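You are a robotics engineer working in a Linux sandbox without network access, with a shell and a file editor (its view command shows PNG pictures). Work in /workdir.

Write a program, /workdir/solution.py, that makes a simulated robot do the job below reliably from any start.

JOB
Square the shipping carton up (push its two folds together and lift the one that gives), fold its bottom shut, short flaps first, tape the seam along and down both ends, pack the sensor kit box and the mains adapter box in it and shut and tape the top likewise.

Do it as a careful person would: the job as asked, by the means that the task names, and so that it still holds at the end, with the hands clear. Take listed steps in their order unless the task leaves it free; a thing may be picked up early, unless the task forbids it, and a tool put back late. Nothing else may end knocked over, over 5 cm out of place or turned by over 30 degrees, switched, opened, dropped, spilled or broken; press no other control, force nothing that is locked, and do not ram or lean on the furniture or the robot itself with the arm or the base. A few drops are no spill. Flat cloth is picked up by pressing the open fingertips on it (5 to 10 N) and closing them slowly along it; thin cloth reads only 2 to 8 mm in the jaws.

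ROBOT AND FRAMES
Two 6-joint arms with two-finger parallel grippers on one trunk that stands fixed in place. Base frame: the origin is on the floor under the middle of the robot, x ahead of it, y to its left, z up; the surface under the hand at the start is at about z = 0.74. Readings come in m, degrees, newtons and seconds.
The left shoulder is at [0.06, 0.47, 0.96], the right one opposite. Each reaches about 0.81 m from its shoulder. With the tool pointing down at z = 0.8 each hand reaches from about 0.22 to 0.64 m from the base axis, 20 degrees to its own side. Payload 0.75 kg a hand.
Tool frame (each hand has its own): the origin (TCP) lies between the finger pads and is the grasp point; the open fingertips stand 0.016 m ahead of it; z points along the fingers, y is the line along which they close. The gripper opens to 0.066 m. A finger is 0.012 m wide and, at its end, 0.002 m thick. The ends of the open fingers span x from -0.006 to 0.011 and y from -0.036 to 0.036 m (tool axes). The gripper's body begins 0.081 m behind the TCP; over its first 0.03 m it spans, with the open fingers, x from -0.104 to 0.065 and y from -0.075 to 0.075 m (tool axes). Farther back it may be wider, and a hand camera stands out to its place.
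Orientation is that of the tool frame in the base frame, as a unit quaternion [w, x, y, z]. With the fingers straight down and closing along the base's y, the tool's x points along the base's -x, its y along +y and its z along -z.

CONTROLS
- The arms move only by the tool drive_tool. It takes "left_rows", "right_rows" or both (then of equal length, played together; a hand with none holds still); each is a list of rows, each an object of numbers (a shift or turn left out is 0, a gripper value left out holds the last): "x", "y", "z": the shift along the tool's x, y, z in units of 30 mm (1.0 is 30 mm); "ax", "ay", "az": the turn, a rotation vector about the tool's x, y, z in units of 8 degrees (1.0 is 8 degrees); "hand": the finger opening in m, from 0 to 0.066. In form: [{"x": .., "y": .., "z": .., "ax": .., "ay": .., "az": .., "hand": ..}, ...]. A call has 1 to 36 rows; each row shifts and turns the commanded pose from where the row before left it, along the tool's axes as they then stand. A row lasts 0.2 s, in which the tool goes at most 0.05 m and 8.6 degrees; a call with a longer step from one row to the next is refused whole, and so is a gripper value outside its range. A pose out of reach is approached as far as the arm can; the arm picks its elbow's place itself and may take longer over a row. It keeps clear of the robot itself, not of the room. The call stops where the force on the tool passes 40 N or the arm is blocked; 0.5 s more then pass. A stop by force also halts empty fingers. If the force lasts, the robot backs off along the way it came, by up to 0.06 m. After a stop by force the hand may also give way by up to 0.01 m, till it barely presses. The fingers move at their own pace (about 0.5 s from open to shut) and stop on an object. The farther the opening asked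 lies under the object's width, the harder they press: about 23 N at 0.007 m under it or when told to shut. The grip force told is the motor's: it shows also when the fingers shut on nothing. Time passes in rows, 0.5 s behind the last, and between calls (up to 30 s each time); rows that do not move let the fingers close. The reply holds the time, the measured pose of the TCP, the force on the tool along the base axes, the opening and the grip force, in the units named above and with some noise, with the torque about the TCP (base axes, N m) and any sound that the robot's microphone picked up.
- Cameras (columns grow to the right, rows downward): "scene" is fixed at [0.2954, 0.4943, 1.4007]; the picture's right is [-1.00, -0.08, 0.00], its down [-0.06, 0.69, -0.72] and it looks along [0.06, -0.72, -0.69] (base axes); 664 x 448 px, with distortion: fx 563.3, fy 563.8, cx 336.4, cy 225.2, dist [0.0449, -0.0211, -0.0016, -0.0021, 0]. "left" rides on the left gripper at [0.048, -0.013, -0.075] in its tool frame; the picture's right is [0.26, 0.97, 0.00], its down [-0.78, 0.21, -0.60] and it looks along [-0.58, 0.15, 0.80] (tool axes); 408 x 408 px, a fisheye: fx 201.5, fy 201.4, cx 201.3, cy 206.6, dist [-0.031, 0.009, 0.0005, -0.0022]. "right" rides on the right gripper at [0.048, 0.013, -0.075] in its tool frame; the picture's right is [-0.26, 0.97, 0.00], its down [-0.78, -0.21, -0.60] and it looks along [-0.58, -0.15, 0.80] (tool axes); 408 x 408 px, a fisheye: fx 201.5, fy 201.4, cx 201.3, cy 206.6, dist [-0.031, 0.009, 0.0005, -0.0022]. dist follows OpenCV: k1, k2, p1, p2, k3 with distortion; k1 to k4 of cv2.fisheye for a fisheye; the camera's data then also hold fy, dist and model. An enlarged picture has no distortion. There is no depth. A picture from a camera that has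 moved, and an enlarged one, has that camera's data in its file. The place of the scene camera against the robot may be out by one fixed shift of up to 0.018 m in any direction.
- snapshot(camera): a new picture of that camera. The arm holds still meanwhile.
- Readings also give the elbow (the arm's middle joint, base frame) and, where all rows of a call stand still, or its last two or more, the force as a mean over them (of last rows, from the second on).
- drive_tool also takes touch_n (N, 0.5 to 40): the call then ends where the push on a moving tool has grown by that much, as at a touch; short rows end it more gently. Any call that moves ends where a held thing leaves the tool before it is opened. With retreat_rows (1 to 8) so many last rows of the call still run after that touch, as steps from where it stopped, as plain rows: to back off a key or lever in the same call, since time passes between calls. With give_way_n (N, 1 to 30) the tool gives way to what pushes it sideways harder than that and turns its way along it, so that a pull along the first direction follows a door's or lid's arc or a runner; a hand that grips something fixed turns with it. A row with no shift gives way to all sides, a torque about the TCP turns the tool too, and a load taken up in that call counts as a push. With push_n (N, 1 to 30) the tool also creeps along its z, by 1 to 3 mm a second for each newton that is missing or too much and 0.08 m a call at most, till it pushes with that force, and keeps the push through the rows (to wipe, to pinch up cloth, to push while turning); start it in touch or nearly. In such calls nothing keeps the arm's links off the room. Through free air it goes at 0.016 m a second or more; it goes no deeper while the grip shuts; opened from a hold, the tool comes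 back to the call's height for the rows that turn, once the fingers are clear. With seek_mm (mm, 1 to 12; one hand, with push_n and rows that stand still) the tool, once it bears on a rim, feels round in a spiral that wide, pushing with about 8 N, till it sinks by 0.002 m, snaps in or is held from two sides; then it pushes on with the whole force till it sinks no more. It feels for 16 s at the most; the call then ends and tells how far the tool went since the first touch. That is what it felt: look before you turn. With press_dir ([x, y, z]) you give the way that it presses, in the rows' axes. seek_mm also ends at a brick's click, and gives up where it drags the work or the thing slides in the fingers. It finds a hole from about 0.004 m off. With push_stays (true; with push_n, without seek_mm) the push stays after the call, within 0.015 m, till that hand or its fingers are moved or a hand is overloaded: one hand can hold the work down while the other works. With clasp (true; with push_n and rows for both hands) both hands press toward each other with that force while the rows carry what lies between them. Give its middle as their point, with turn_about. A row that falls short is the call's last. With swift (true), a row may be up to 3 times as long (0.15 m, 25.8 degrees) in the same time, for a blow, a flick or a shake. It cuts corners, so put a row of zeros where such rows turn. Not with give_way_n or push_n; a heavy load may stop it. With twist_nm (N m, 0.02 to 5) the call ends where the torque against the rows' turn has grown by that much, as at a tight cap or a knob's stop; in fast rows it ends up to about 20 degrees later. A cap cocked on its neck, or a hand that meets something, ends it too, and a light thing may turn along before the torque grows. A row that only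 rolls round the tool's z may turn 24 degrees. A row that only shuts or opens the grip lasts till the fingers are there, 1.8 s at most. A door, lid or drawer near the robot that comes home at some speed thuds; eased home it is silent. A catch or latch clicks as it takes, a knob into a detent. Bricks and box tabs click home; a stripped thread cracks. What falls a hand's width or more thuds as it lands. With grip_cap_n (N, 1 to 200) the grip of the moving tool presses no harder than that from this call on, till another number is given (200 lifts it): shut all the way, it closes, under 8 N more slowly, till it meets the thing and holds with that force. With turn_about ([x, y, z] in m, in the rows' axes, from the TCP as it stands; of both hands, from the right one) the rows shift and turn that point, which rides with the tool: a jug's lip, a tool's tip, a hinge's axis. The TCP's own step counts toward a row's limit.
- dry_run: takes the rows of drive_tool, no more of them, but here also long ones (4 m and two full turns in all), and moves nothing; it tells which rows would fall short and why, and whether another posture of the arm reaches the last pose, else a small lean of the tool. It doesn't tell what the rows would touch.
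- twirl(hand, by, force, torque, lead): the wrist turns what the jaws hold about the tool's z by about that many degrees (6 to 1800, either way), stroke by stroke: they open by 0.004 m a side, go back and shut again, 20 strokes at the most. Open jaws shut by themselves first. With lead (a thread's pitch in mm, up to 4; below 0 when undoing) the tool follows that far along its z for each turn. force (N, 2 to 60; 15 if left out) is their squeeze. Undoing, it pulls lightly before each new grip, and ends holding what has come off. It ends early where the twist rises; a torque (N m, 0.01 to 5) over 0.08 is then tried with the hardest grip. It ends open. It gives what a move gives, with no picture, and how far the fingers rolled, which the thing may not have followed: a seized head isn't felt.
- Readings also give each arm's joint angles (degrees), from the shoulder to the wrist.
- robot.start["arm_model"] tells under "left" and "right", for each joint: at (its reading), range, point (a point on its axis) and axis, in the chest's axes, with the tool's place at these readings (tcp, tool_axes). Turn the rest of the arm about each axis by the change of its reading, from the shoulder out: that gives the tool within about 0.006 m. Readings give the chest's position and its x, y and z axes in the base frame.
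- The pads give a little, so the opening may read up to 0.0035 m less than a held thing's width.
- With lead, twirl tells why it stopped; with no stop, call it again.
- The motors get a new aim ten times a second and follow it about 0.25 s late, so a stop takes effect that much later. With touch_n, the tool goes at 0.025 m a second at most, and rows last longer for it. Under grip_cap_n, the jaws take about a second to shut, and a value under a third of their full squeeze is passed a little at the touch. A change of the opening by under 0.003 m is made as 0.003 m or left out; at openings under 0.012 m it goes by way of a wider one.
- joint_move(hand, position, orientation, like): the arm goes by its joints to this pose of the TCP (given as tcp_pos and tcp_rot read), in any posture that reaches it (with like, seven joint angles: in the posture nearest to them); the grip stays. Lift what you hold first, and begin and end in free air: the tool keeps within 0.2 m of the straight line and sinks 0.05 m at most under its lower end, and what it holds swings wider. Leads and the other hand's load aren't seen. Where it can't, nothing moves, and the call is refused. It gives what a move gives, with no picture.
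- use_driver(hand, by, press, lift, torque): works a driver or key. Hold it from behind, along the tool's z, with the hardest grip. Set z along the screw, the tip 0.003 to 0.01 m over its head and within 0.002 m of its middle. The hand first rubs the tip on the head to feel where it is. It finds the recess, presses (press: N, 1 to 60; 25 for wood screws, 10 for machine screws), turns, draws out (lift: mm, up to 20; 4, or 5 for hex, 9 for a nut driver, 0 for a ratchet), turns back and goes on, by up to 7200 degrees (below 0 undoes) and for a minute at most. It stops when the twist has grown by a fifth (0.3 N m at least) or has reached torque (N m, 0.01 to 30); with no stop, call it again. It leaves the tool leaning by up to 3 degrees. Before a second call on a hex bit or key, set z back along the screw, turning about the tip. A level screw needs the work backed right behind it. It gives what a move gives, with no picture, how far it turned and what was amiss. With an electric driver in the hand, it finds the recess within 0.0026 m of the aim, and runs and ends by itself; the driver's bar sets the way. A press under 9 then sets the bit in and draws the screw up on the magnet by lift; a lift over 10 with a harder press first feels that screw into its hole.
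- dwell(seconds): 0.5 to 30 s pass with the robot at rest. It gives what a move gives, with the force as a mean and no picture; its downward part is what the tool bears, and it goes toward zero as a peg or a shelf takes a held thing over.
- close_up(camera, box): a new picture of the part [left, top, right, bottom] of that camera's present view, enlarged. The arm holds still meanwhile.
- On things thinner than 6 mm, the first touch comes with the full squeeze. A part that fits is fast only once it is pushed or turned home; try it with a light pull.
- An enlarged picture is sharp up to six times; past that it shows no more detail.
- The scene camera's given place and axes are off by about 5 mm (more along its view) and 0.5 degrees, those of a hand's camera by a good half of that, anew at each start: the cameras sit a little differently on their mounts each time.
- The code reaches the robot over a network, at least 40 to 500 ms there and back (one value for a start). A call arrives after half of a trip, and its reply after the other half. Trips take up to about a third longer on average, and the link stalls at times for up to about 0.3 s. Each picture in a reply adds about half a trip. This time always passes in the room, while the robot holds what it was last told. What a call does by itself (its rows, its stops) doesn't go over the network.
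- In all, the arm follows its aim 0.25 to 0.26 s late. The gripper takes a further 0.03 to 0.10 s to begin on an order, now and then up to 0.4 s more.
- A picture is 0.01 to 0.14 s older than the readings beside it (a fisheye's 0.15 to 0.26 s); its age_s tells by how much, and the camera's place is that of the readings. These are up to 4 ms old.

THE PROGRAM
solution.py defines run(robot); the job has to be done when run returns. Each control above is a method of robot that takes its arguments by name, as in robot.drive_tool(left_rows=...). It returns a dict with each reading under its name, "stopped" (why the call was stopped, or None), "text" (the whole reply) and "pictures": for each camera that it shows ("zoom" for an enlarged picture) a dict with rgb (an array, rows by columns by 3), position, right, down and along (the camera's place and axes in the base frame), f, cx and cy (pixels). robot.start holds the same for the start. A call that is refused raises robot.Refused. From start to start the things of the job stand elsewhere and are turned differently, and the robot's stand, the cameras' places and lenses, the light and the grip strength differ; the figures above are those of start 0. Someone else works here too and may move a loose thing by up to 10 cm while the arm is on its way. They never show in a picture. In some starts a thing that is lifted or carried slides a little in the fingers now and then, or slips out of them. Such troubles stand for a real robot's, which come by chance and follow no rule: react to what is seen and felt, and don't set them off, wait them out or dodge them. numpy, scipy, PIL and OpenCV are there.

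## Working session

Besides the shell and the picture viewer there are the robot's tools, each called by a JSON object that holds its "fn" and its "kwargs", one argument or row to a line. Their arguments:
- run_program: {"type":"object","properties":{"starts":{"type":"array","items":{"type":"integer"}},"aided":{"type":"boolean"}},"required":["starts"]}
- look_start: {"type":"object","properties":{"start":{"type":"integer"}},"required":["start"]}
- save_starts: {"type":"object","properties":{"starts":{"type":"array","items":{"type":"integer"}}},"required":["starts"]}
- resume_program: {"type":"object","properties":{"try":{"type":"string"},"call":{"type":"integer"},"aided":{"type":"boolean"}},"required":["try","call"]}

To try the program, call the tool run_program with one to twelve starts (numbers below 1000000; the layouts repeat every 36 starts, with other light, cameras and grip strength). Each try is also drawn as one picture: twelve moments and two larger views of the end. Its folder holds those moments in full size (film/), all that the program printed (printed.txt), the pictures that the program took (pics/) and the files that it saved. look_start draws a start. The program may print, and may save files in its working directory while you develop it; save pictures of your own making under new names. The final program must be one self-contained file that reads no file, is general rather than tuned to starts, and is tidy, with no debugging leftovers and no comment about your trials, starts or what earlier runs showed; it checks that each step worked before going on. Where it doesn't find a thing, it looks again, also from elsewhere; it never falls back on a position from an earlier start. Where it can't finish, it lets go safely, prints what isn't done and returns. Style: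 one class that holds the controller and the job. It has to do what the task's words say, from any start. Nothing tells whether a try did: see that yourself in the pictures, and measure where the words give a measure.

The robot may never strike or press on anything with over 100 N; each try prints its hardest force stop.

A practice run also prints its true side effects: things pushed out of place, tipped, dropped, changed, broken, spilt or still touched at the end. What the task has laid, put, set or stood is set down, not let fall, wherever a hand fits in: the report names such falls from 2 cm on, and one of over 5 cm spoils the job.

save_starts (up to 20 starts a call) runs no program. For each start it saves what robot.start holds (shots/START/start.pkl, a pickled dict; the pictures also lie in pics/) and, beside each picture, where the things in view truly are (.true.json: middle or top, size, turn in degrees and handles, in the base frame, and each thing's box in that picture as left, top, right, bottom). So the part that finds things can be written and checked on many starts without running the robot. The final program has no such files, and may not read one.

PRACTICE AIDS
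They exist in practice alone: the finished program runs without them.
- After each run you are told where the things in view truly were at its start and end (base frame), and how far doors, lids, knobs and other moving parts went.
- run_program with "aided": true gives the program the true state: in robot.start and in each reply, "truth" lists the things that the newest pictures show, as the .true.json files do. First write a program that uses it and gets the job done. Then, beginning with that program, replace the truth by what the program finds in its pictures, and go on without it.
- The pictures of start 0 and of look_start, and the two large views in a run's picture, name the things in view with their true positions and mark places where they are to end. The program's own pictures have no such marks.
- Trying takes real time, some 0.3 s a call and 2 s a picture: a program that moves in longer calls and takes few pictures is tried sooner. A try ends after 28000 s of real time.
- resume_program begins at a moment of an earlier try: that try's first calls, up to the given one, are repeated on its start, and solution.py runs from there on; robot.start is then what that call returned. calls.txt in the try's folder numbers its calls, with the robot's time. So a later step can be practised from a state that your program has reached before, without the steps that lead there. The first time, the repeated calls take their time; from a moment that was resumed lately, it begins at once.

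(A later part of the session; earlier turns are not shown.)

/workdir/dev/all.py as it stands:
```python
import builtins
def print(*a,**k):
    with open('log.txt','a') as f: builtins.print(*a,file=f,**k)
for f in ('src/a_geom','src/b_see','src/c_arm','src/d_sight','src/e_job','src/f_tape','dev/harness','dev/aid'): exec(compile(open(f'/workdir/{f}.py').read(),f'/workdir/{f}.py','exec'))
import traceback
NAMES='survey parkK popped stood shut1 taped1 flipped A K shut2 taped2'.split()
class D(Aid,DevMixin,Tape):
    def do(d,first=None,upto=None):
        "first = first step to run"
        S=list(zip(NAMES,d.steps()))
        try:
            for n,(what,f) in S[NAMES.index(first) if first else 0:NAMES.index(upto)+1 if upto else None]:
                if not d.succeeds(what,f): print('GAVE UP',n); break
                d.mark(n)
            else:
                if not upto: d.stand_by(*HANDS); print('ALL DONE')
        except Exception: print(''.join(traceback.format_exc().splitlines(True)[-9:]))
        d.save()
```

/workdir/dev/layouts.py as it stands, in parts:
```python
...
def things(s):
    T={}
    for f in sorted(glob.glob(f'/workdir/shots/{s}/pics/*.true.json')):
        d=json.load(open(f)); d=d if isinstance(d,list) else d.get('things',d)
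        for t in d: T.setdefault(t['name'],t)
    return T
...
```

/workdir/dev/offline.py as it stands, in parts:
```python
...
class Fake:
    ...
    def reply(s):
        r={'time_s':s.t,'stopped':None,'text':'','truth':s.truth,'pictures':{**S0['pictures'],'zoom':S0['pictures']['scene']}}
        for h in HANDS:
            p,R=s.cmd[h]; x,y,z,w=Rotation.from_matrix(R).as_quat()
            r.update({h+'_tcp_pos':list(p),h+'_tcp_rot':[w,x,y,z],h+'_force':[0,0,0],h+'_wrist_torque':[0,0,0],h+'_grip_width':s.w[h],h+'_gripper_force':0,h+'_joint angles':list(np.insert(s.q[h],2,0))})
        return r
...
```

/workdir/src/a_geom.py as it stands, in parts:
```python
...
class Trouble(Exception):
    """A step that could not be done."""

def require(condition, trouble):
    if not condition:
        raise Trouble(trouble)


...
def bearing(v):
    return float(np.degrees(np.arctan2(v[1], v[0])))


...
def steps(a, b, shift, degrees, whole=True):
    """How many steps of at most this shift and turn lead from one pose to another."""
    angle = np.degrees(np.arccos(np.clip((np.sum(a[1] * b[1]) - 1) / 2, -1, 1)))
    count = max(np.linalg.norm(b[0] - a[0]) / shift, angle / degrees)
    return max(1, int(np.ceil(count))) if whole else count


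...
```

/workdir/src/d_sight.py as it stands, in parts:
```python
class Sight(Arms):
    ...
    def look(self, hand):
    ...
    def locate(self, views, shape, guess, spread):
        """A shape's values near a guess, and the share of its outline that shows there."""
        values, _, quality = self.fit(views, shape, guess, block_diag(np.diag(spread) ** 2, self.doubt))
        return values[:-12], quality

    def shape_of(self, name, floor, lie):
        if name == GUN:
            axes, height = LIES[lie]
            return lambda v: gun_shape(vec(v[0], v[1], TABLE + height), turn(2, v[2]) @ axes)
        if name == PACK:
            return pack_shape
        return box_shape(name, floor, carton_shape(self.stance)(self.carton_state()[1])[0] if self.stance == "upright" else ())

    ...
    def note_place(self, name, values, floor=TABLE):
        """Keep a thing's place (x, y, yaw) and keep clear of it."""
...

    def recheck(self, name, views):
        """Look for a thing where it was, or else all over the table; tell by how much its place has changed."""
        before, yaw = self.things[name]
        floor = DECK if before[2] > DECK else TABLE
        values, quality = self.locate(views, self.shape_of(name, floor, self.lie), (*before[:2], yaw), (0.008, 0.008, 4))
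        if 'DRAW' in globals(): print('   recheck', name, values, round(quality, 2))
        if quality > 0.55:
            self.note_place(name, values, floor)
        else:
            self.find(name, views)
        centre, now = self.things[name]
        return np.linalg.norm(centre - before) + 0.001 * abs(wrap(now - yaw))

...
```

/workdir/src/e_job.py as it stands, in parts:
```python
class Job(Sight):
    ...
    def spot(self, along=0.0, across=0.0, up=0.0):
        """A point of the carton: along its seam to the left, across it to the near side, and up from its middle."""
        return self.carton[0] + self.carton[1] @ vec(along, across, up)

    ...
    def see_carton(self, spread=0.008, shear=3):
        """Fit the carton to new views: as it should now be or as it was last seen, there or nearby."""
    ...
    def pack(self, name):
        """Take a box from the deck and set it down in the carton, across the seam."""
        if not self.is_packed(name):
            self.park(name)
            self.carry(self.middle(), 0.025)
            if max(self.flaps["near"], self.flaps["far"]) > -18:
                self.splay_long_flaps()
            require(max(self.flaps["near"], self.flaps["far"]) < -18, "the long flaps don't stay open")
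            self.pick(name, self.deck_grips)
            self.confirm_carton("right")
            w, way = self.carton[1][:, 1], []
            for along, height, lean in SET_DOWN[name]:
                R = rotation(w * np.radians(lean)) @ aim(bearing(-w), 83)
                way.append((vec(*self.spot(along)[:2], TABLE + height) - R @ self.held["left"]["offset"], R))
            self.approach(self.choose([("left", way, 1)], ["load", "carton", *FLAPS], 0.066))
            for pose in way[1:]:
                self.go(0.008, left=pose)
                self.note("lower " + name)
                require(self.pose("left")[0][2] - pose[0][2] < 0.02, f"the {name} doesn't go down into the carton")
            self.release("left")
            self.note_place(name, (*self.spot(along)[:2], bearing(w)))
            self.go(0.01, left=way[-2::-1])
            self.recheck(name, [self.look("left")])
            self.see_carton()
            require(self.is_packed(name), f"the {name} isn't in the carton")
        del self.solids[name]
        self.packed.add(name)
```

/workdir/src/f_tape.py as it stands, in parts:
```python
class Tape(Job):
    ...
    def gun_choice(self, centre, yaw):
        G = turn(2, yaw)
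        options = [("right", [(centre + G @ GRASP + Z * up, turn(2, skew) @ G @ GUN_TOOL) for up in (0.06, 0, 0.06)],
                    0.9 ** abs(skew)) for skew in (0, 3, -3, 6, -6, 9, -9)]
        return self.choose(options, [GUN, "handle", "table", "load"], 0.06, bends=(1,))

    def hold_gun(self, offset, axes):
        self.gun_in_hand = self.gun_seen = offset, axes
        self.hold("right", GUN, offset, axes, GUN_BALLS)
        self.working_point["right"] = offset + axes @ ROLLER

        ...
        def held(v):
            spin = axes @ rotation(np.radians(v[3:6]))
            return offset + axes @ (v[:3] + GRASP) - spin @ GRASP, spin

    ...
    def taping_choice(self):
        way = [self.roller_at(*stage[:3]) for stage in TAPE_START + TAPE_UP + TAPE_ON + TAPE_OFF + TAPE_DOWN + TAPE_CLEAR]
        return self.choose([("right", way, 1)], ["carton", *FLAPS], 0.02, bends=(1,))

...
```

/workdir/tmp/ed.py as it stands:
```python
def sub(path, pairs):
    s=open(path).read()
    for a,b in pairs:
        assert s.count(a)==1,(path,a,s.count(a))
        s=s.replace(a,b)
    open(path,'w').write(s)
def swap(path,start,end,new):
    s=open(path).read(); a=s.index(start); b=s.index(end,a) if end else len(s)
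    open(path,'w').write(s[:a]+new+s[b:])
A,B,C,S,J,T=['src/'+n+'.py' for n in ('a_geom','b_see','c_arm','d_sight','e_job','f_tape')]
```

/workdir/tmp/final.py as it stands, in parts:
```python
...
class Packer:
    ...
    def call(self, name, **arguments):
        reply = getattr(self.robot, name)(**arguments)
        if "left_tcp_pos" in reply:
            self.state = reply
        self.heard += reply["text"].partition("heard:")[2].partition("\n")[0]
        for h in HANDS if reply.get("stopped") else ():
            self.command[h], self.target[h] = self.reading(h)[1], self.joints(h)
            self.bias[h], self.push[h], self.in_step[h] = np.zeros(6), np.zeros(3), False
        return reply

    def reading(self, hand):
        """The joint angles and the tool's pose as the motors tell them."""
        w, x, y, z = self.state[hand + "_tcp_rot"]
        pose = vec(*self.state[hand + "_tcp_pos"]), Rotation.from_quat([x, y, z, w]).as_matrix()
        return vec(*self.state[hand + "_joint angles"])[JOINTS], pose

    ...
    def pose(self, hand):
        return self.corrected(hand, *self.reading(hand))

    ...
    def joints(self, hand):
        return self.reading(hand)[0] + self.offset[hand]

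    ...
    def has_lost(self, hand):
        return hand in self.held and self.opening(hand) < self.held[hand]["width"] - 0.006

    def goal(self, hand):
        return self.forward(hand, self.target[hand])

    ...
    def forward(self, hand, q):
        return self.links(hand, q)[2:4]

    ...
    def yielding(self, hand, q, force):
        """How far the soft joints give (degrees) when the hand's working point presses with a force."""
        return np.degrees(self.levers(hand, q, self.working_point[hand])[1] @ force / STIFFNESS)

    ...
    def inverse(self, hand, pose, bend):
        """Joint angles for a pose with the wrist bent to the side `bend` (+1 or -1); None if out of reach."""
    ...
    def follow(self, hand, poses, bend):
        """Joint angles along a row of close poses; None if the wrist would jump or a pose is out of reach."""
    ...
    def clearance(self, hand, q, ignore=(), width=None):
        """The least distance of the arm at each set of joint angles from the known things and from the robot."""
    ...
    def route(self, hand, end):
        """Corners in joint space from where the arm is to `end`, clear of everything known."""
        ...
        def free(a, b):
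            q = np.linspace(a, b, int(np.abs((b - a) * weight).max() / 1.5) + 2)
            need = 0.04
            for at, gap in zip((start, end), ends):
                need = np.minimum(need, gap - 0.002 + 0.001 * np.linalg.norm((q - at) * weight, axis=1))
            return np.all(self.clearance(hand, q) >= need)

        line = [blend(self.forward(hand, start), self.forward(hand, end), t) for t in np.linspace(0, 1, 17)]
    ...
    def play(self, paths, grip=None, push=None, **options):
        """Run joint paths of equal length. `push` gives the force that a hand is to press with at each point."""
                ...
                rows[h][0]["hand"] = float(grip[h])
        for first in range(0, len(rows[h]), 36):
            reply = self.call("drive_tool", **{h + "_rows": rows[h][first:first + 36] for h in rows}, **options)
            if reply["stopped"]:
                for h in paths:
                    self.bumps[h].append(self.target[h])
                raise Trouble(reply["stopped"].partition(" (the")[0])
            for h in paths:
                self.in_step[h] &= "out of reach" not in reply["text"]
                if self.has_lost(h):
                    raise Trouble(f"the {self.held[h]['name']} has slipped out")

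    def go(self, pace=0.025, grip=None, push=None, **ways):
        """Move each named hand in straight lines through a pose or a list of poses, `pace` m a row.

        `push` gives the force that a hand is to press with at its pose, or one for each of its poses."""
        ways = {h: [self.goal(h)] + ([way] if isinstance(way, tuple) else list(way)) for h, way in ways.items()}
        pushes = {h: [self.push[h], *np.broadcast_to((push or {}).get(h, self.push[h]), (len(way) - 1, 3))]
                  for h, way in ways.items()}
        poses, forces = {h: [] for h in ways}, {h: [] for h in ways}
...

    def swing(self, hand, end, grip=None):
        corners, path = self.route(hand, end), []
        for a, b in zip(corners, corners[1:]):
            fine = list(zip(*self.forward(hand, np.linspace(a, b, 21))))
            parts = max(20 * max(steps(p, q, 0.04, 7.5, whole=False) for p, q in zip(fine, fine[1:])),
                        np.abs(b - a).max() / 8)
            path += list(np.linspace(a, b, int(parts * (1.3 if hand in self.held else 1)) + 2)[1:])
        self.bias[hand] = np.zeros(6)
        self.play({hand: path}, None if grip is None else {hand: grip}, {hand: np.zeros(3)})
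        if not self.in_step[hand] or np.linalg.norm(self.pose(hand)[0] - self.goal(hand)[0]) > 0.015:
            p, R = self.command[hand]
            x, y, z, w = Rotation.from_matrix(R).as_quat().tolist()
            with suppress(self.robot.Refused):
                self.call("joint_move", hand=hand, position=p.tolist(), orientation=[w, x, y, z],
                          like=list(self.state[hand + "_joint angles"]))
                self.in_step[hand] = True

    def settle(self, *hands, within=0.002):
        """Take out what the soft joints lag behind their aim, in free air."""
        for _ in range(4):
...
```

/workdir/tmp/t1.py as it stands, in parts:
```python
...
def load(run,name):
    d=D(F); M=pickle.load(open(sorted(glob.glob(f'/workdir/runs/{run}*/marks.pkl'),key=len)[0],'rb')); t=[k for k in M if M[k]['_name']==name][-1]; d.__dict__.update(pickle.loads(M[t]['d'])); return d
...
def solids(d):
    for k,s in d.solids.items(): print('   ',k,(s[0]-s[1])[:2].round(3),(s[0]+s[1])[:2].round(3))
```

```bash
cd /workdir && sed -n '/MARK flipped/,$p' runs/113_start20/log.txt | cut -c1-170
```

```text
== MARK flipped call 327 t=645.0 real=1117
[350] upr true 383 -17 91 -0 1 -0 -30 -42 | guess 1 20 -2 | fit 5 10 1 0 2 0 1 3 [0.66 0.56]
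   recheck mains adapter box [  0.101    0.0848 -29.9361] 0.95
   mains  err [2. 2.] 1.1
   confirm [2. 3. 0.] 0.69
   recheck mains adapter box [   0.39     -0.0632 -177.607 ] 0.61
[375] upr true 383 -17 91 -0 1 -0 -30 -42 | guess 5 10 1 | fit 4 10 1 -0 1 2 1 2 [0.69 0.69]
== MARK A call 375 t=727.6 real=1249
   recheck sensor kit box [  0.0994  -0.046  -30.0646] 0.94
   sensor err [3. 1.] 0.9
   confirm [ 4.  3. -0.] 0.69
   recheck sensor kit box [   0.3876   -0.0157 -177.7843] 0.54
Could not pack the sensor kit box: can't find the sensor kit box.
   at call 415 786.7 ['pack', 'recheck', 'find']
[419] upr true 384 -25 91 -0 1 -0 -30 -42 | guess 2 18 1 | fit 4 9 1 -0 1 2 1 2 [0.66 0.66]
== MARK K call 419 t=795.2 real=1351
[456] upr true 381 -30 89 -0 105 87 50 -42 | guess 7 14 3 | fit 4 11 1 0 -1 0 -1 4 [0.69]
   let up near 62 11
== MARK near call 456 t=863.2 real=1460
[479] upr true 336 -29 90 -0 105 86 43 34 | guess 49 10 -0 | fit 3 9 1 -0 -2 -1 2 -0 [7.   0.62]
   let up far 6 27
Could not fold its top shut: the far flap didn't go down.
   at call 479 902.5 ['shut_top', 'let_up', 'require']
[483] upr true 336 -29 90 -0 105 86 43 34 | guess 3 9 1 | fit 5 9 1 -1 -1 -1 1 -0 [0.67]
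== MARK shut2 call 483 t=906.4 real=1523
   station [  0.39   -0.155 127.   ] 8
[499] upr true 386 -161 125 -0 105 86 43 34 | guess 4 6 2 | fit 4 10 1 -0 -1 -0 2 -1 [0.67 0.3 ]
== MARK carried call 499 t=940.7 real=1571
   recheck tape gun [ 0.3855 -0.5106 -3.5809] 0.75
   tape g err [17.  8.] 1.4
   handle [ 3. -0. -3.] 0.84
         steer 0 0 0.7  snap
   confirm [ 2. -5. -0.] 0.68
         steer -137 -1 12 > 0 | 0.7 
         steer -117 31 6 > -16 | 0.66  rip
         steer -119 28 27 > -16 | 0.7 
         steer -121 30 42 > -16 | 0.7 
         steer -157 43 3 > -16 | 0.71 
         steer -122 32 11 > -16 | 0.71 
         steer -121 34 24 > -16 | 0.7 
         steer -122 30 42 > -16 | 0.71 
         steer -157 46 4 > -16 | 0.72 
         steer -122 27 8 > -16 | 0.72 
         steer -122 28 22 > -16 | 0.72 
         steer -122 29 42 > -16 | 0.72 
         steer -118 16 57 > -16 | 0.72 
         steer -115 -7 70 > -12 | 0.68 
         steer -112 -6 68 > -8 | 0.68 
         steer -109 1 63 > -8 | 0.67 
         steer -114 3 62 > -10 | 0.72 
Could not tape its top: the roller is stuck.
   at call 561 1036.7 ['tape', 'lay_strip', 'follow_seam']
  !![565] heard: snap
   recheck tape gun [ 0.3864 -0.5103 -1.092 ] 0.74
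[577] upr true 401 -136 115 0 105 87 52 34 | guess -11 -15 11 | fit 6 11 1 0 -1 -2 -2 0 [8.   0.65]
   station [  0.39   -0.155 127.   ] 8
[593] upr true 386 -160 125 -0 105 87 52 34 | guess 4 6 2 | fit 4 10 1 -0 -2 -1 1 -1 [0.65 0.26]
== MARK carried call 593 t=1095.8 real=1842
   recheck tape gun [ 0.3863 -0.5095 -0.8388] 0.75
   tape g err [17.  8.] 1.2
   handle [ 3. -1. -2.] 0.85
         steer 0 0 0.71  snap
   confirm [ 2. -5.  0.] 0.67
         steer -138 -1 11 > 1 | 0.67 
         steer -119 3 15 > -1 | 0.68  rip
         steer -119 9 28 > -7 | 0.7 
         steer -120 10 41 > -12 | 0.71 
         steer -107 -3 61 > -10 | 0.7 
         steer -114 -11 74 > -4 | 0.69 
         steer -113 -1 72 > -3 | 0.72 
         steer -107 1 61 > -4 | 0.73 
         steer -109 5 62 > -7 | 0.76 
Could not tape its top: the roller is stuck.
   at call 639 1174.4 ['tape', 'lay_strip', 'follow_seam']
  !![643] heard: snap
   recheck tape gun [ 0.3867 -0.5084 -1.9883] 0.75
[656] upr true 420 -133 125 -1 105 87 52 25 | guess -29 -18 2 | fit 6 10 2 -1 -2 -0 -1 0 [12.    0.68]
   station [  0.39   -0.155 127.   ] 8
[671] upr true 382 -162 124 -1 105 87 52 25 | guess 8 7 3 | fit 5 10 1 -0 -2 -1 1 -0 [0.65 0.28]
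== MARK carried call 671 t=1235.2 real=2097
   recheck tape gun [ 0.3866 -0.5081 -2.0336] 0.75
   tape g err [18.  9.] 1.0
   handle [ 3. -1. -2.] 0.84
         steer 0 0 0.72  snap
   confirm [ 0. -6.  0.] 0.67
         steer -134 2 11 > -1 | 0.7 
         steer -118 3 11 > -3 | 0.69 
         steer -117 15 27 > -12 | 0.67 
         steer -118 11 42 > -16 | 0.71 
         steer -139 1 8 > -1 | 0.68 
         steer -119 4 5 > -4 | 0.7 
         steer -118 13 23 > -12 | 0.68 
         steer -119 13 40 > -16 | 0.69 
         steer -142 8 6 > -6 | 0.67 
         steer -119 6 5 > -10 | 0.68 
         steer -119 12 22 > -16 | 0.69 
         steer -121 7 36 > -16 | 0.72 
         steer -119 5 52 > -16 | 0.75 
         steer -121 -13 66 > -8 | 0.66 
         steer -101 -2 68 > -7 | 0.69 
         steer -83 5 64 > -10 | 0.69 
         steer -48 1 65 > -11 | 0.71 
         steer -16 -0 66 > -11 | 0.73 
== MARK mid call 738 t=1342.9 real=2390
         steer 14 -3 68 > -9 | 0.71 
         steer 14 -1 68 > -8 | 0.75 
         steer 1 1 76 > -9 | 0.74 
Could not tape its top: the roller is stuck.
   at call 746 1360.9 ['tape', 'lay_strip', 'follow_seam']
   recheck tape gun [ 0.3897 -0.5073 -2.8343] 0.76
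[762] upr true 424 -118 104 -1 104 88 52 39 | guess -37 -34 22 | fit 3 12 1 1 -0 -2 -2 0 [26.    0.69]
GAVE UP taped2
```

```bash
cd /workdir && sed -n '/MARK flipped/,$p' runs/113_start6/log.txt | cut -c1-170; echo; sed -n '/MARK short/,/MARK shut1/p' runs/113_start9/log.txt | cut -c1-170;  sed -n '/MARK K/,$p' runs/113_start9/log.txt | cut -c1-170 | head -50; for f in runs/{100,103,108,111,113}*/log.txt; do echo -n "$(dirname $f | cut -c6-) "; grep -B1 "let up far" $f | awk '/true/{printf "%s guess %s %s %s far %s; ", $2, $14,$15,$16,$11} /let up/{printf "(%s %s) ",$4,$5}'; echo; done
```

```text
== MARK flipped call 337 t=635.3 real=1197
[351] upr true 402 -3 89 -3 0 -0 1 1 | guess -12 3 1 | fit 2 6 -1 2 2 -2 1 -2 [0.63 0.36]
[374] upr true 398 -16 91 -2 1 -1 -31 -30 | guess 6 20 -3 | fit 0 4 -1 -1 -2 3 0 -1 [0.66 0.57]
   recheck mains adapter box [ 0.0972  0.0821 90.0295] 0.95
   mains  err [3. 5.] 0.0
   confirm [-1.  2.  0.] 0.71
   recheck mains adapter box [   0.4011   -0.0707 -178.5567] 0.61
[397] upr true 398 -17 91 -2 1 -1 -31 -30 | guess 0 5 -1 | fit 1 4 -1 -0 -2 3 1 1 [0.68 0.68]
== MARK A call 397 t=737.1 real=1366
   recheck sensor kit box [ 0.0994 -0.042   0.5663] 0.92
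   sensor err [5. 4.] -0.4
   confirm [-1.  1.  0.] 0.73
   recheck sensor kit box [   0.3987   -0.0133 -178.9519] 0.5
[433] upr true 398 -18 91 -2 1 -1 -31 -30 | guess 1 5 -1 | fit -0 3 -0 -0 0 3 1 1 [0.66 0.66]
Could not pack the sensor kit box: the sensor kit box isn't in the carton.
   at call 433 793.0 ['pack', 'require']
[437] upr true 398 -18 91 -2 1 -1 -31 -30 | guess -0 3 -0 | fit 1 2 -0 -0 0 3 1 1 [0.66 0.66]
Could not pack the sensor kit box: no hand can reach.
   at call 437 795.4 ['pack', 'park', 'draw_nearer', 'come_to', 'approach']
[441] upr true 398 -18 91 -2 1 -1 -31 -30 | guess 1 2 -0 | fit 1 3 -0 -0 0 3 1 1 [0.66 0.66]
Could not pack the sensor kit box: no hand can reach.
   at call 441 798.4 ['pack', 'park', 'draw_nearer', 'come_to', 'approach']
[445] upr true 398 -18 91 -2 1 -1 -31 -30 | guess 1 3 -0 | fit 1 3 -0 -0 0 3 1 1 [0.66 0.66]
GAVE UP K

== MARK short call 155 t=344.5 real=530
[175] inv true 367 -19 86 3 96 96 -1 45 | guess 19 18 6 | fit 1 1 0 -0 18 -2 7 -0 [0.6]
   let up far 8 19
Could not fold its bottom shut: the far flap didn't go down.
   at call 175 387.9 ['shut_bottom', 'let_up', 'require']
[179] inv true 367 -19 86 3 96 96 -1 45 | guess 1 1 0 | fit -2 0 -1 -0 24 -2 0 -44 [0.59]
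[193] inv true 395 -3 91 2 96 96 -1 45 | guess -5 3 -1 | fit -2 0 -0 0 23 -3 1 -38 [0.61 0.35]
[210] inv true 405 -5 91 2 96 96 0 45 | guess -12 3 -0 | fit 1 2 0 0 21 -2 -3 -1 [0.64]
   let up far 69 27
[229] inv true 403 1 77 2 96 96 49 45 | guess 2 -4 14 | fit -2 -1 2 -1 17 -1 -1 -0 [0.6]
   let up near 64 10
== MARK shut1 call 229 t=503.4 real=773
== MARK K call 475 t=1039.7 real=1659
[513] upr true 391 -14 88 -2 105 89 51 -30 | guess 3 5 3 | fit -3 2 0 0 -1 1 -1 1 [0.75]
   let up near 63 10
== MARK near call 513 t=1122.2 real=1788
[534] upr true 346 -8 88 -3 105 89 46 37 | guess 42 -5 0 | fit -2 0 0 -0 -2 -4 1 -1 [7.  0.7]
   let up far -2 18
Could not fold its top shut: the far flap didn't go down.
   at call 534 1166.8 ['shut_top', 'let_up', 'require']
[538] upr true 346 -8 88 -3 105 89 46 37 | guess -2 0 0 | fit -2 1 0 -0 -3 -2 0 -1 [0.69]
== MARK shut2 call 538 t=1172.1 real=1858
   station [  0.39   -0.155 127.   ] 8
[552] upr true 393 -155 125 -2 105 89 46 37 | guess -3 0 2 | fit -2 1 0 -0 -1 1 0 -0 [0.71 0.31]
== MARK carried call 552 t=1208.6 real=1899
   recheck tape gun [  0.4334  -0.4056 -12.4621] 0.82
   tape g err [0. 1.] 0.5
   handle [1. 0. 0.] 0.84
         steer 0 0 0.71 
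   confirm [-1.  1. -0.] 0.77
         steer -136 0 10 > -0 | 0.74 
         steer -119 0 10 > -0 | 0.74  rip
         steer -119 -2 21 > 1 | 0.78  rip
         steer -118 -2 37 > 2 | 0.8  rip
         steer -118 -1 50 > 3 | 0.79 
         steer -118 -3 67 > 4 | 0.75 
         steer -113 0 64 > 4 | 0.77 
         steer -111 4 61 > 2 | 0.73 
         steer -110 8 61 > -3 | 0.71 
Could not tape its top: the roller is stuck.
   at call 599 1300.3 ['tape', 'lay_strip', 'follow_seam']
  !![603] heard: snap
   recheck tape gun [  0.4369  -0.406  -13.1746] 0.81
[615] upr true 401 -133 118 -2 105 89 53 49 | guess -10 -21 7 | fit -2 1 0 0 -1 -1 -1 -1 [0.46 0.69]
   station [  0.39   -0.155 127.   ] 8
[630] upr true 396 -154 125 -2 105 89 53 49 | guess -6 -1 2 | fit -1 1 1 -0 -1 -1 1 -1 [0.71 0.71]
== MARK carried call 630 t=1369.8 real=2201
   recheck tape gun [  0.4363  -0.4058 -13.2307] 0.79
   tape g err [0. 2.] 0.8
   handle [ 2. -0.  0.] 0.81
         steer 0 0 0.7  snap
   confirm [-1.  0. -0.] 0.76
         steer -137 -1 11 > 1 | 0.7 
         steer -122 2 6 > -0 | 0.7  rip
         steer -122 0 18 > -1 | 0.71  rip
         steer -122 -0 35 > -1 | 0.71 
         steer -124 -7 46 > 4 | 0.71  rip
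         steer -113 3 70 > 1 | 0.72 
         steer -95 -5 66 > 4 | 0.7 
         steer -85 3 69 > 3 | 0.71  rip
         steer -51 3 66 > 1 | 0.73  rip, rip
         steer -15 -0 66 > 1 | 0.73  rip, rip
100_start30 
103_start0 
103_start12 
103_start14 
103_start17 
103_start2 
103_start24 
103_start3 
103_start30 
103_start5 
103_start7 
108_start0 inv guess 7 14 2 far 46; (50 9) 
108_start10 inv guess 13 18 2 far 47; (51 11) 
108_start11 inv guess 0 4 1 far 48; (48 10) 
108_start15 inv guess 14 14 5 far 48; (30 13) upr guess 2 -0 1 far 47; (48 12) 
108_start16 inv guess 2 9 2 far 48; (53 10) 
108_start18 inv guess 4 22 2 far 46; (50 11) 
108_start24 inv guess -2 0 1 far 46; (58 8) 
108_start27 inv guess 11 22 5 far 49; (37 9) 
108_start4 inv guess 15 19 5 far 48; (34 11) 
108_start8 inv guess 9 19 5 far 49; (31 11) 
111_start0 inv guess 10 14 9 far 48; (35 9) upr guess 5 3 3 far 45; (46 9) 
111_start1 inv guess 17 6 2 far 48; (40 13) upr guess 4 -2 1 far 46; (54 12) 
111_start10 
111_start11 inv guess 4 7 1 far 48; (41 10) upr guess -1 -1 3 far 46; (46 10) 
111_start15 inv guess 13 15 5 far 49; (34 12) 
111_start16 
111_start2 inv guess 2 13 1 far 49; (58 11) upr guess 6 4 4 far 46; (46 9) 
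111_start3 inv guess 5 6 2 far 49; (55 13) 
111_start4 inv guess 14 18 8 far 48; (32 11) 
111_start5 inv guess 8 13 2 far 48; (56 13) 
111_start7 inv guess 19 25 7 far 46; (29 13) upr guess 4 5 2 far 46; (48 10) 
111_start8 inv guess 8 20 1 far 49; (39 12) upr guess 3 3 3 far 46; (48 10) 
113_start10 inv guess 20 12 6 far 49; (34 11) upr guess 5 1 -0 far 47; (55 10) 
113_start12 inv guess -2 -1 1 far 49; (62 11) upr guess 33 -2 -2 far 36; (6 19) 
113_start13 inv guess 13 18 8 far 48; (36 10) 
113_start14 inv guess 22 11 2 far 48; (33 9) upr guess 7 2 1 far 46; (51 9) 
113_start16 inv guess 3 6 1 far 46; (51 10) 
113_start17 
113_start19 inv guess 0 8 4 far 49; (49 11) 
113_start20 inv guess 11 32 8 far 47; (49 16) upr guess 49 10 -0 far 34; (6 27) 
113_start21 inv guess 17 9 2 far 46; (34 9) upr guess 4 2 0 far 46; (53 8) 
113_start3 inv guess 5 4 2 far 49; (56 11) 
113_start6 inv guess 15 15 9 far 48; (28 10) 
113_start9 inv guess 19 18 6 far 45; (8 19) inv guess -12 3 -0 far 45; (69 27) upr guess 42 -5 0 far 37; (-2 18) 
```

```bash
cd /workdir && cat runs/113_start17/log.txt | cut -c1-170; sed -n '/MARK shut1/,$p' runs/113_start13/log.txt | cut -c1-170
```

```text
== MARK survey call 23 t=37.0 real=91
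   recheck mains adapter box [  0.3147   0.0511 146.7256] 0.8
   mains  err [-0.  1.] -0.3
== MARK parkA call 41 t=79.4 real=149
   recheck sensor kit box [ 0.5733  0.0007 61.3901] 0.89
   sensor err [ 1. -3.] -0.6
== MARK parkA call 59 t=113.4 real=204
== MARK parkK call 59 t=113.4 real=204
   goal [ 0.39  -0.06   0.747] -90
   recheck flat carton [  0.4423  -0.2853 -79.9527] 0.64
   flat c err [ 1. -3.] -0.1 [ 0.4423 -0.2853] -80
   recheck flat carton [  0.4198  -0.1732 -81.3792] 0.64
   flat c err [ 0. -1.] -0.3 [ 0.4198 -0.1732] -81
   recheck flat carton [  0.3937  -0.0644 -91.6104] 0.64
   flat c err [ 1. -2.] -0.0 [ 0.3937 -0.0644] -92
== MARK lined call 84 t=161.3 real=282
Could not square the carton up: the flat carton doesn't open.
   at call 101 194.5 ['square_up', 'lift_fold']
   goal [ 0.39  -0.06   0.747] -90
   recheck flat carton [  0.3935  -0.0566 -93.5561] 0.63
   flat c err [ 2. -4.] -0.1 [ 0.3935 -0.0566] -94
== MARK lined call 109 t=206.8 real=357
Could not square the carton up: the flat carton doesn't open.
   at call 132 242.8 ['square_up', 'lift_fold']
   goal [ 0.39  -0.06   0.747] -90
   recheck flat carton [  0.3882  -0.0496 -96.5187] 0.65
   flat c err [ 2. -4.] 0.2 [ 0.3882 -0.0496] -97
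== MARK lined call 140 t=255.4 real=447
Could not square the carton up: the flat carton doesn't open.
   at call 159 286.2 ['square_up', 'lift_fold']
GAVE UP popped
== MARK shut1 call 190 t=387.1 real=608
   station [  0.39   -0.155 127.   ] 8
[205] inv true 388 -154 127 3 91 91 48 48 | guess 2 -2 0 | fit 2 6 0 -1 -2 -1 -4 -1 [0.69]
== MARK carried call 205 t=418.8 real=659
   recheck tape gun [ 0.3208 -0.4293 15.741 ] 0.84
   tape g err [7. 6.] 0.7
   handle [ 0. -0. -0.] 0.85
  !![215] right hand out of reach, approached as far as the arm can: row 10 (row 10: the arm can't take that pose from this posture; short by 0.011 m and 3.0 degrees)
         steer 0 0 0.83 
   confirm [ 2. -1.  0.] 0.74
         steer -302 -131 284 > 16 | 0.81 
Could not tape its bottom: the roller is stuck.
   at call 237 487.3 ['tape', 'lay_strip', 'follow_seam']
  !![242] right hand out of reach, approached as far as the arm can: row 8 (row 8: joint 6 at its end (1 is at the shoulder); short by 0.012 m and 5.0 degrees)
   recheck tape gun [ 0.3188 -0.4283 16.4995] 0.09
  !![256] right hand out of reach, approached as far as the arm can: row 7 (row 7: the arm is stretched; short by 0.015 m and 3.0 degrees)
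Could not tape its bottom: no hand can reach.
   at call 264 538.1 ['recover', 'put_gun_back', 'lay_gun_flat', 'approach']
Could not tape its bottom: no hand can reach.
   at call 268 545.0 ['recover', 'put_gun_back', 'lay_gun_flat', 'approach']
GAVE UP taped1
```

```bash
cd /workdir && sed -n '205,268p' runs/113_start13/calls.txt | cut -c1-150; python - <<'E'
import pickle,numpy as np
np.set_printoptions(precision=3,suppress=True,linewidth=200)
V=pickle.load(open('/workdir/runs/113_start13/views.pkl','rb'))
for v in V:
    if v['n']>200: print(v['n'],v['hand'],v['reading'][0],v['reading'][1][0],v['truth']['red tape gun']['centre'],v['truth']['red tape gun']['tilt'],v['truth']['red tape gun']['_n'])
E
```

```text
205 419.0 s snapshot
206 422.9 s drive_tool
207 431.3 s drive_tool
208 432.5 s drive_tool
209 432.7 s snapshot
210 433.2 s snapshot
211 434.9 s drive_tool
212 436.2 s drive_tool
213 437.6 s drive_tool
214 439.3 s drive_tool
215 443.1 s drive_tool
216 445.2 s drive_tool
217 445.7 s snapshot
218 449.6 s drive_tool
219 449.9 s snapshot
220 451.9 s drive_tool
221 453.1 s drive_tool
222 454.2 s drive_tool
223 455.4 s drive_tool
224 456.6 s drive_tool
225 458.3 s drive_tool
226 460.4 s drive_tool
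227 462.4 s drive_tool
228 463.5 s drive_tool
229 464.7 s drive_tool
230 465.9 s drive_tool
231 467.0 s drive_tool
232 468.8 s drive_tool
233 469.0 s snapshot
234 476.1 s drive_tool
235 484.1 s drive_tool
236 487.3 s drive_tool
237 488.7 s drive_tool
238 490.0 s drive_tool
239 491.4 s drive_tool
240 500.0 s drive_tool
241 502.4 s drive_tool
242 503.8 s drive_tool
243 505.0 s drive_tool
244 506.1 s drive_tool
245 507.3 s drive_tool
246 509.8 s drive_tool
247 510.9 s drive_tool
248 512.7 s drive_tool
249 512.9 s snapshot
250 517.4 s drive_tool
251 517.6 s snapshot
252 519.5 s drive_tool
253 519.8 s snapshot
254 522.6 s drive_tool
255 525.2 s joint_move
256 525.5 s snapshot
257 527.2 s drive_tool
258 527.5 s snapshot
259 536.1 s drive_tool
260 536.4 s snapshot
261 538.1 s drive_tool
262 538.3 s snapshot
263 543.0 s drive_tool
264 543.3 s snapshot
265 545.0 s drive_tool
266 545.2 s snapshot
267 550.1 s drive_tool
268 550.4 s snapshot
203 left [ 79.8  18.4  70.2 -27.9  64.3  50.5] [ 0.239 -0.048  1.076] [0.4, -0.394, 0.769] 0 203
205 right [  1.9  -2.8  98.6  34.4  87.6 -97.8] [ 0.391 -0.346  1.067] [0.4, -0.394, 0.769] 0 205
209 right [  5.7   1.3 156.6 150.5  18.1  11.3] [ 0.356 -0.41   0.825] [0.4, -0.394, 0.769] 0 209
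210 right [  5.7   1.3 156.6 150.5  18.1  11.3] [ 0.356 -0.41   0.825] [0.4, -0.394, 0.769] 0 210
218 right [  9.   -2.  127.9 153.1  19.6  -3.8] [ 0.529 -0.365  1.024] [0.566, -0.351, 1.042] 26 218
220 left [ 79.7  16.8  72.5 -27.9  63.2  50.9] [ 0.238 -0.042  1.078] [0.567, -0.35, 1.043] 26 220
234 right [  5.3   1.2 131.  147.3  39.7  -2.8] [ 0.525 -0.358  1.033] [0.557, -0.345, 1.062] 37 234
251 right [-17.7   1.3  80.5  13.3  63.4 174.6] [ 0.526 -0.576  1.143] [0.447, -0.727, 0.784] 172 251
253 left [48.9 17.1 66.8  2.5 98.4 50.2] [0.34  0.136 1.062] [0.447, -0.727, 0.784] 172 252
255 left [ 54.8   9.6  80.5 -18.5  77.2  58.1] [0.372 0.136 1.06 ] [0.447, -0.727, 0.784] 172 252
258 right [31.6 -3.  94.4 -4.  93.  27. ] [ 0.347 -0.309  1.057] [0.447, -0.727, 0.784] 172 252
260 right [ 37.3 -13.2 107.2 -19.8  68.2  35.9] [ 0.377 -0.307  1.066] [0.447, -0.727, 0.784] 172 252
262 right [32.1 -4.2 94.8 -4.4 92.5 27.1] [ 0.345 -0.31   1.062] [0.447, -0.727, 0.784] 172 252
264 right [ 37.5 -13.  107.  -20.   68.5  36. ] [ 0.377 -0.307  1.066] [0.447, -0.727, 0.784] 172 252
266 right [32.  -4.3 95.  -4.3 92.4 27.1] [ 0.345 -0.31   1.06 ] [0.447, -0.727, 0.784] 172 252
268 right [ 37.4 -13.1 107.1 -19.8  68.2  36. ] [ 0.377 -0.307  1.066] [0.447, -0.727, 0.784] 172 252
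270 right [32.  -4.3 95.1 -4.5 92.4 27.4] [ 0.345 -0.31   1.061] [0.447, -0.727, 0.784] 172 252
272 right [ 37.4 -13.1 107.1 -19.8  68.3  35.9] [ 0.377 -0.307  1.065] [0.447, -0.727, 0.784] 172 252
```

View /workdir/runs/113_start13/film.png

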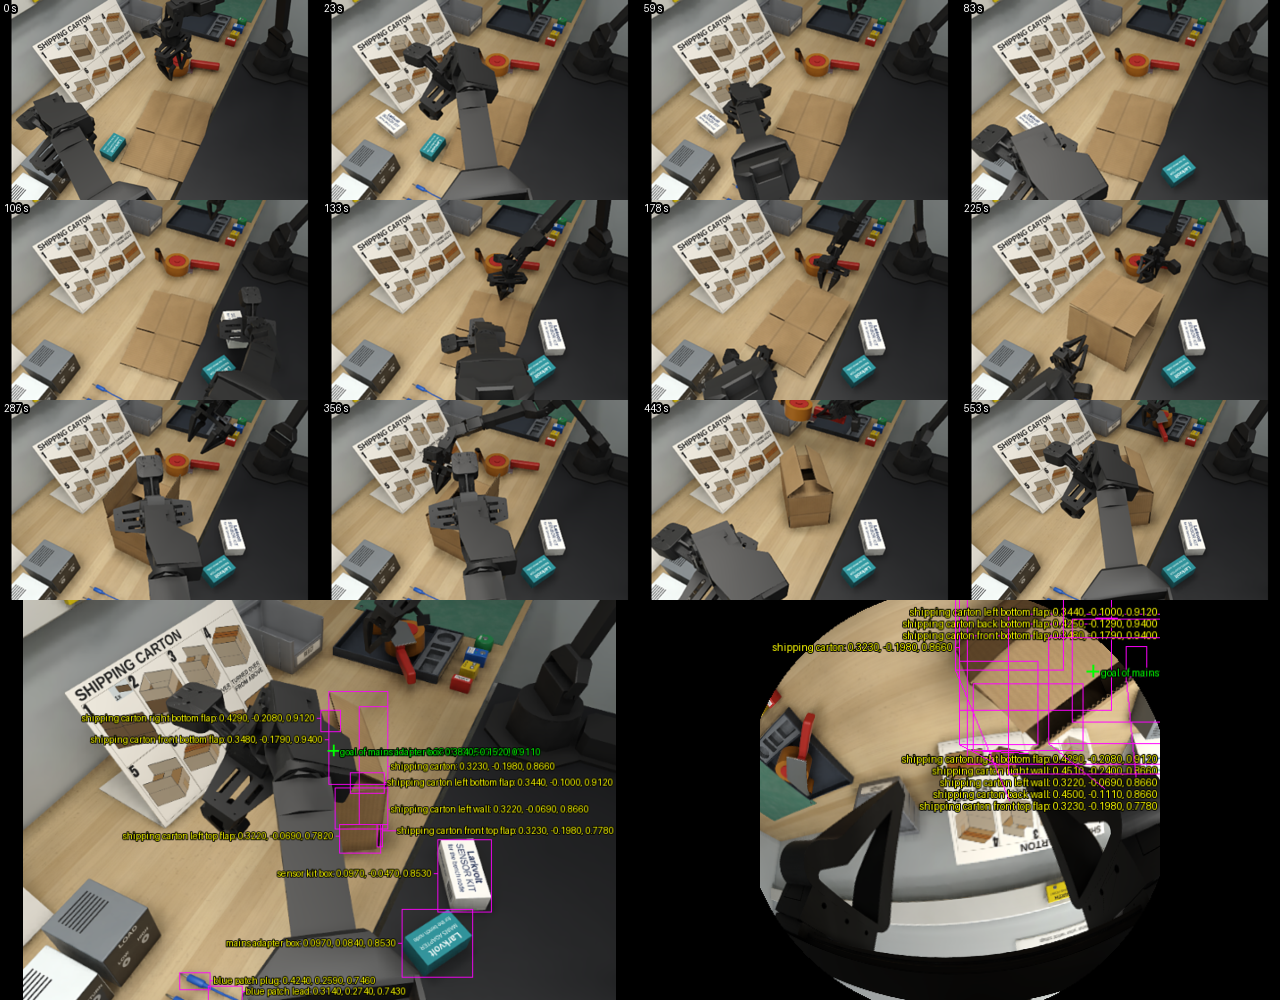

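```bash
cd /workdir && grep -h "out of reach" runs/{10[3-9],11[0-3]}*/log.txt | sed 's/.*\] //; s/ hand out of reach, approached as far as the arm can//; s/row [0-9]* (row//' | cut -c1-120 | sort | uniq -c | sort -rn | head -40; grep -l "out of reach" runs/{10[3-9],11[0-3]}*/log.txt | wc -l;  cat > tmp/t21.py <<'E'
exec(open('/workdir/tmp/t1.py').read())
d=load('113_start13','carried')
d.note_place(GUN,(0.3208,-0.4293,15.741))
h,way,b,s=d.gun_choice(*d.things[GUN]); print(s,[d.inverse(h,p,b).round() for p in way])
d.target['right']=d.inverse(h,way[2],b); del d.solids[GUN],d.solids['handle']; d.state=dict(d.state,right_grip_width=0.0217); d.hold_gun(-GUN_TOOL.T @ GRASP, GUN_TOOL.T)
h,way,b,s=d.taping_choice(); end=d.inverse(h,way[0],b)
for q in d.route('right',end): print(q.round(),d.forward('right',q)[0].round(3))
print(d.offset)
E
python -W ignore tmp/t21.py
```

```text
      6 right:  2: the arm would meet the robot's body; short by 0.004 m and 0.0 degrees)
      5 right:  3: the arm would meet the robot's body; short by 0.009 m and 0.0 degrees)
      2 left:  9: the arm can't take that pose from this posture; short by 0.004 m and 2.0 degrees)
      2 Could not tape its bottom: a move lies out of reach.
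      1 right:  9: joint 4 at its end (1 is at the shoulder); short by 0.005 m and 3.0 degrees)
      1 right:  8: the arm would meet the robot's body; short by 0.02 m and 4.0 degrees) / heard: rip, snap
      1 right:  8: the arm is stretched; short by 0.021 m and 4.0 degrees)
      1 right:  8: joint 6 at its end (1 is at the shoulder); short by 0.012 m and 5.0 degrees)
      1 right:  7: the arm is stretched; short by 0.015 m and 3.0 degrees)
      1 right:  6: the arm would meet the robot's body; short by 0.006 m and 0.0 degrees)
      1 right:  5: the arm can't take that pose from this posture; short by 0.006 m and 3.0 degrees)
      1 right:  4: the arm can't take that pose from this posture; short by 0.018 m and 7.0 degrees)
      1 right:  3: joint 4 at its end (1 is at the shoulder); short by 0.029 m and 7.0 degrees)
      1 right:  31: the arm can't take that pose from this posture; short by 0.004 m and 3.0 degrees)
      1 right:  2: the arm would meet the robot's body; short by 0.005 m and 0.0 degrees)
      1 right:  2: the arm is stretched; short by 0.005 m and 2.0 degrees)
      1 right:  24: joint 6 at its end (1 is at the shoulder); short by 0.012 m and 5.0 degrees)
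      1 right:  1: the arm would meet the robot's body; short by 0.009 m and 0.0 degrees)
      1 right:  1: the arm is stretched; short by 0.006 m and 1.0 degrees)
      1 right:  1: the arm can't take that pose from this posture; short by 0.007 m and 5.0 degrees)
      1 right:  1: the arm can't take that pose from this posture; short by 0.0 m and 6.0 degrees)
      1 right:  1: the arm can't take that pose from this posture; short by 0.0 m and 5.0 degrees)
      1 right:  1: joint 6 at its end (1 is at the shoulder); short by 0.01 m and 2.0 degrees)
      1 right:  19: the arm would meet the other arm; short by 0.007 m and 5.0 degrees)
      1 right:  16: the arm would meet the robot's body; short by 0.008 m and 1.0 degrees)
      1 right:  16: the arm can't take that pose from this posture; short by 0.027 m and 5.0 degrees)
      1 right:  14: the arm can't take that pose from this posture; short by 0.01 m and 3.0 degrees)
      1 right:  11: the arm can't take that pose from this posture; short by 0.005 m and 2.0 degrees)
      1 right:  10: the arm can't take that pose from this posture; short by 0.011 m and 3.0 degrees)
      1 right 75 0 0 -- a move lies out of reach
      1 right 55 0 0.03 -- a move lies out of reach
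      1 left:  9: the arm can't take that pose from this posture; short by 0.007 m and 5.0 degrees)
      1 left:  3: the arm would meet the other arm; short by 0.01 m and 0.0 degrees)
      1 left:  20: the arm can't take that pose from this posture; short by 0.007 m and 1.0 degrees)
      1 left:  1: the arm would meet the other arm; short by 0.006 m and 0.0 degrees)
      1 left:  1: the arm would meet the other arm; short by 0.003 m and 0.0 degrees)
      1 left:  14: the arm can't take that pose from this posture; short by 0.011 m and 7.0 degrees)
      1 left:  12: the arm can't take that pose from this posture; short by 0.011 m and 3.0 degrees)
      1 left:  12: the arm can't take that pose from this posture; short by 0.007 m and 7.0 degrees)
      1 left:  12: the arm can't take that pose from this posture; short by 0.005 m and 4.0 degrees)
23
10.652522879248439 [array([  5.,   1., 157., 158.,  18.,  13.]), array([  5.,  20., 156., 169.,  36.,   1.]), array([  5.,   1., 157., 158.,  18.,  13.])]
[  5.   1. 157. 158.  18.  13.] [ 0.357 -0.419  0.826]
[-24.  -9. 133. 134.   7.  71.] [ 0.466 -0.632  1.002]
[-23.  11.  95.  96.  59.  -7.] [ 0.595 -0.511  1.153]
[-10.  23.  89.  67.  67. -56.] [ 0.579 -0.392  1.003]
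{'left': array([-0.1434, -0.208 ,  0.3495, -1.1541,  0.1923, -1.0019]), 'right': array([-1.216 , -0.2979,  0.0641,  4.9066, -0.5566,  3.7264])}
```

```bash
cd /workdir && cat > tmp/e.py <<'E'
from ed import *
sub(A,[('''def require(condition''','''class Astray(Trouble):
    """A move that the arm could not follow."""


def require(condition''')])
sub(C,[('''        for h in HANDS if reply.get("stopped") else ():
            self.command[h], self.target[h] = self.reading(h)[1], self.joints(h)
            self.bias[h], self.push[h], self.in_step[h] = np.zeros(6), np.zeros(3), False
        return reply
''','''        for h in HANDS if reply.get("stopped") else ():
            self.push[h] = np.zeros(3)
            self.start_over(h, np.zeros(6))
        return reply

    def start_over(self, hand, lead):
        """Go on from where the arm is, its command taken to lie `lead` degrees from its joints' readings."""
        self.target[hand], self.command[hand] = self.joints(hand), self.forward(hand, self.reading(hand)[0] + lead)
        self.bias[hand], self.in_step[hand] = np.zeros(6), False
'''),
('''            return np.all(self.clearance(hand, q) >= need)
''','''            turn_with_straight_wrist = np.mean(np.abs(q[:, 4]) < 14) * abs(b[3] - a[3])
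            return turn_with_straight_wrist < 20 and np.all(self.clearance(hand, q) >= need)
'''),
('''                self.in_step[h] &= "out of reach" not in reply["text"]
                if self.has_lost(h):
                    raise Trouble(f"the {self.held[h]['name']} has slipped out")
''','''                if self.has_lost(h):
                    raise Trouble(f"the {self.held[h]['name']} has slipped out")
            if "out of reach" in reply["text"]:
                near = all(steps(self.pose(h), self.goal(h), 0.02, 10) == 1 for h in paths)
                for h in paths:
                    self.start_over(h, self.yielding(h, self.joints(h), self.push[h]) - SAG)
                if not near:
                    raise Astray("the arm can't follow its way")
                return
''')])
swap(C,'''    def swing(self, hand, end''','''            p, R = self.command[hand]
''','''    def swing(self, hand, end, grip=None):
        """Take an arm through free air to a posture; where it strays, plan anew from there."""
        for _ in range(4):
            corners, path = self.route(hand, end), []
            for a, b in zip(corners, corners[1:]):
                fine = list(zip(*self.forward(hand, np.linspace(a, b, 21))))
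                parts = max(20 * max(steps(p, q, 0.04, 7.5, whole=False) for p, q in zip(fine, fine[1:])),
                            np.abs(b - a).max() / 8)
                path += list(np.linspace(a, b, int(parts * (1.3 if hand in self.held else 1)) + 2)[1:])
            self.bias[hand] = np.zeros(6)
            with suppress(Astray):
                self.play({hand: path}, None if grip is None else {hand: grip}, {hand: np.zeros(3)})
            if np.abs(self.joints(hand) - end).max() < 20 and np.array_equal(self.target[hand], end):
                break
            self.start_over(hand, -SAG)
        else:
            raise Astray("the arm can't follow its way")
        if not self.in_step[hand] or np.linalg.norm(self.pose(hand)[0] - self.goal(hand)[0]) > 0.015:
''')
sub(S,[('''    def recheck(self, name, views):''','''    def recheck(self, name, views, enough=0.55):'''),('''        if quality > 0.55:
            self.note_place(name, values, floor)''','''        if quality > enough:
            self.note_place(name, values, floor)''')])
sub(J,[('''            self.recheck(name, [self.look("left")])
            self.see_carton()''','''            self.recheck(name, [self.look("left")], 0.36)
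            self.see_carton()''')])
E
PYTHONPATH=tmp python tmp/e.py; python -W ignore tmp/t21.py | tail -7;  grep -h -A3 "confirm" runs/{108,111,113}*/log.txt | grep "recheck.*box" | awk '{print $2,$NF}' | tr '\n' ';'; cat > tmp/t22.py <<'E'
exec(open('/workdir/tmp/t1.py').read())
# FK vs reading
d=load('113_start13','carried')
V=pickle.load(open('/workdir/runs/113_start13/views.pkl','rb'))
print([ (np.linalg.norm(d.forward(v['hand'],v['reading'][0])[0]-v['reading'][1][0])*1000).round(1) for v in V[::5]])
for run in ('113_start6','113_start20','113_start14'):
    d=load(run,'A'); V=[v for v in pickle.load(open(f'/workdir/runs/{run}/views.pkl','rb')) if v['n']<=d._n and v['hand']=='left'][-2]
    V['colour']=V['colour'].astype('f4')+12
    c=d.spot(0); print(run,d.locate([V],d.shape_of(KIT,TABLE,d.lie),(*c[:2],bearing(d.carton[1][:,1])),(0.008,0.008,4)))
E
python -W ignore tmp/t22.py
```

```text
10.652522879248439 [array([  5.,   1., 157., 158.,  18.,  13.]), array([  5.,  20., 156., 169.,  36.,   1.]), array([  5.,   1., 157., 158.,  18.,  13.])]
[  5.   1. 157. 158.  18.  13.] [ 0.357 -0.419  0.826]
[ -6.  -8. 151. 142.  18.  52.] [ 0.415 -0.471  0.905]
[-22. -12. 131. 125.  26.  39.] [ 0.493 -0.563  1.078]
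[-21.  10. 101.  88.  55. -22.] [ 0.584 -0.492  1.093]
[-10.  23.  89.  67.  67. -56.] [ 0.579 -0.392  1.003]
{'left': array([-0.1434, -0.208 ,  0.3495, -1.1541,  0.1923, -1.0019]), 'right': array([-1.216 , -0.2979,  0.0641,  4.9066, -0.5566,  3.7264])}
mains 0.74;sensor 0.78;mains 0.77;sensor 0.6;mains 0.68;sensor 0.7;mains 0.61;sensor 0.68;mains 0.59;sensor 0.55;mains 0.69;sensor 0.84;mains 0.64;sensor 0.76;mains 0.71;sensor 0.79;mains 0.63;sensor 0.67;mains 0.61;sensor 0.54;mains 0.71;sensor 0.81;mains 0.61;sensor 0.5;mains 0.61;sensor 0.79;[np.float64(0.4), np.float64(0.4), np.float64(0.4), np.float64(0.8), np.float64(0.2), np.float64(0.4), np.float64(0.7), np.float64(0.5), np.float64(0.4)]
113_start6 (array([   0.4034,   -0.0168, -179.0445]), np.float64(0.5366316576049759))
113_start20 (array([   0.3896,   -0.01  , -177.3214]), np.float64(0.6960477823264822))
113_start14 (array([   0.396 ,   -0.0107, -173.5138]), np.float64(0.5069087888935521))
```

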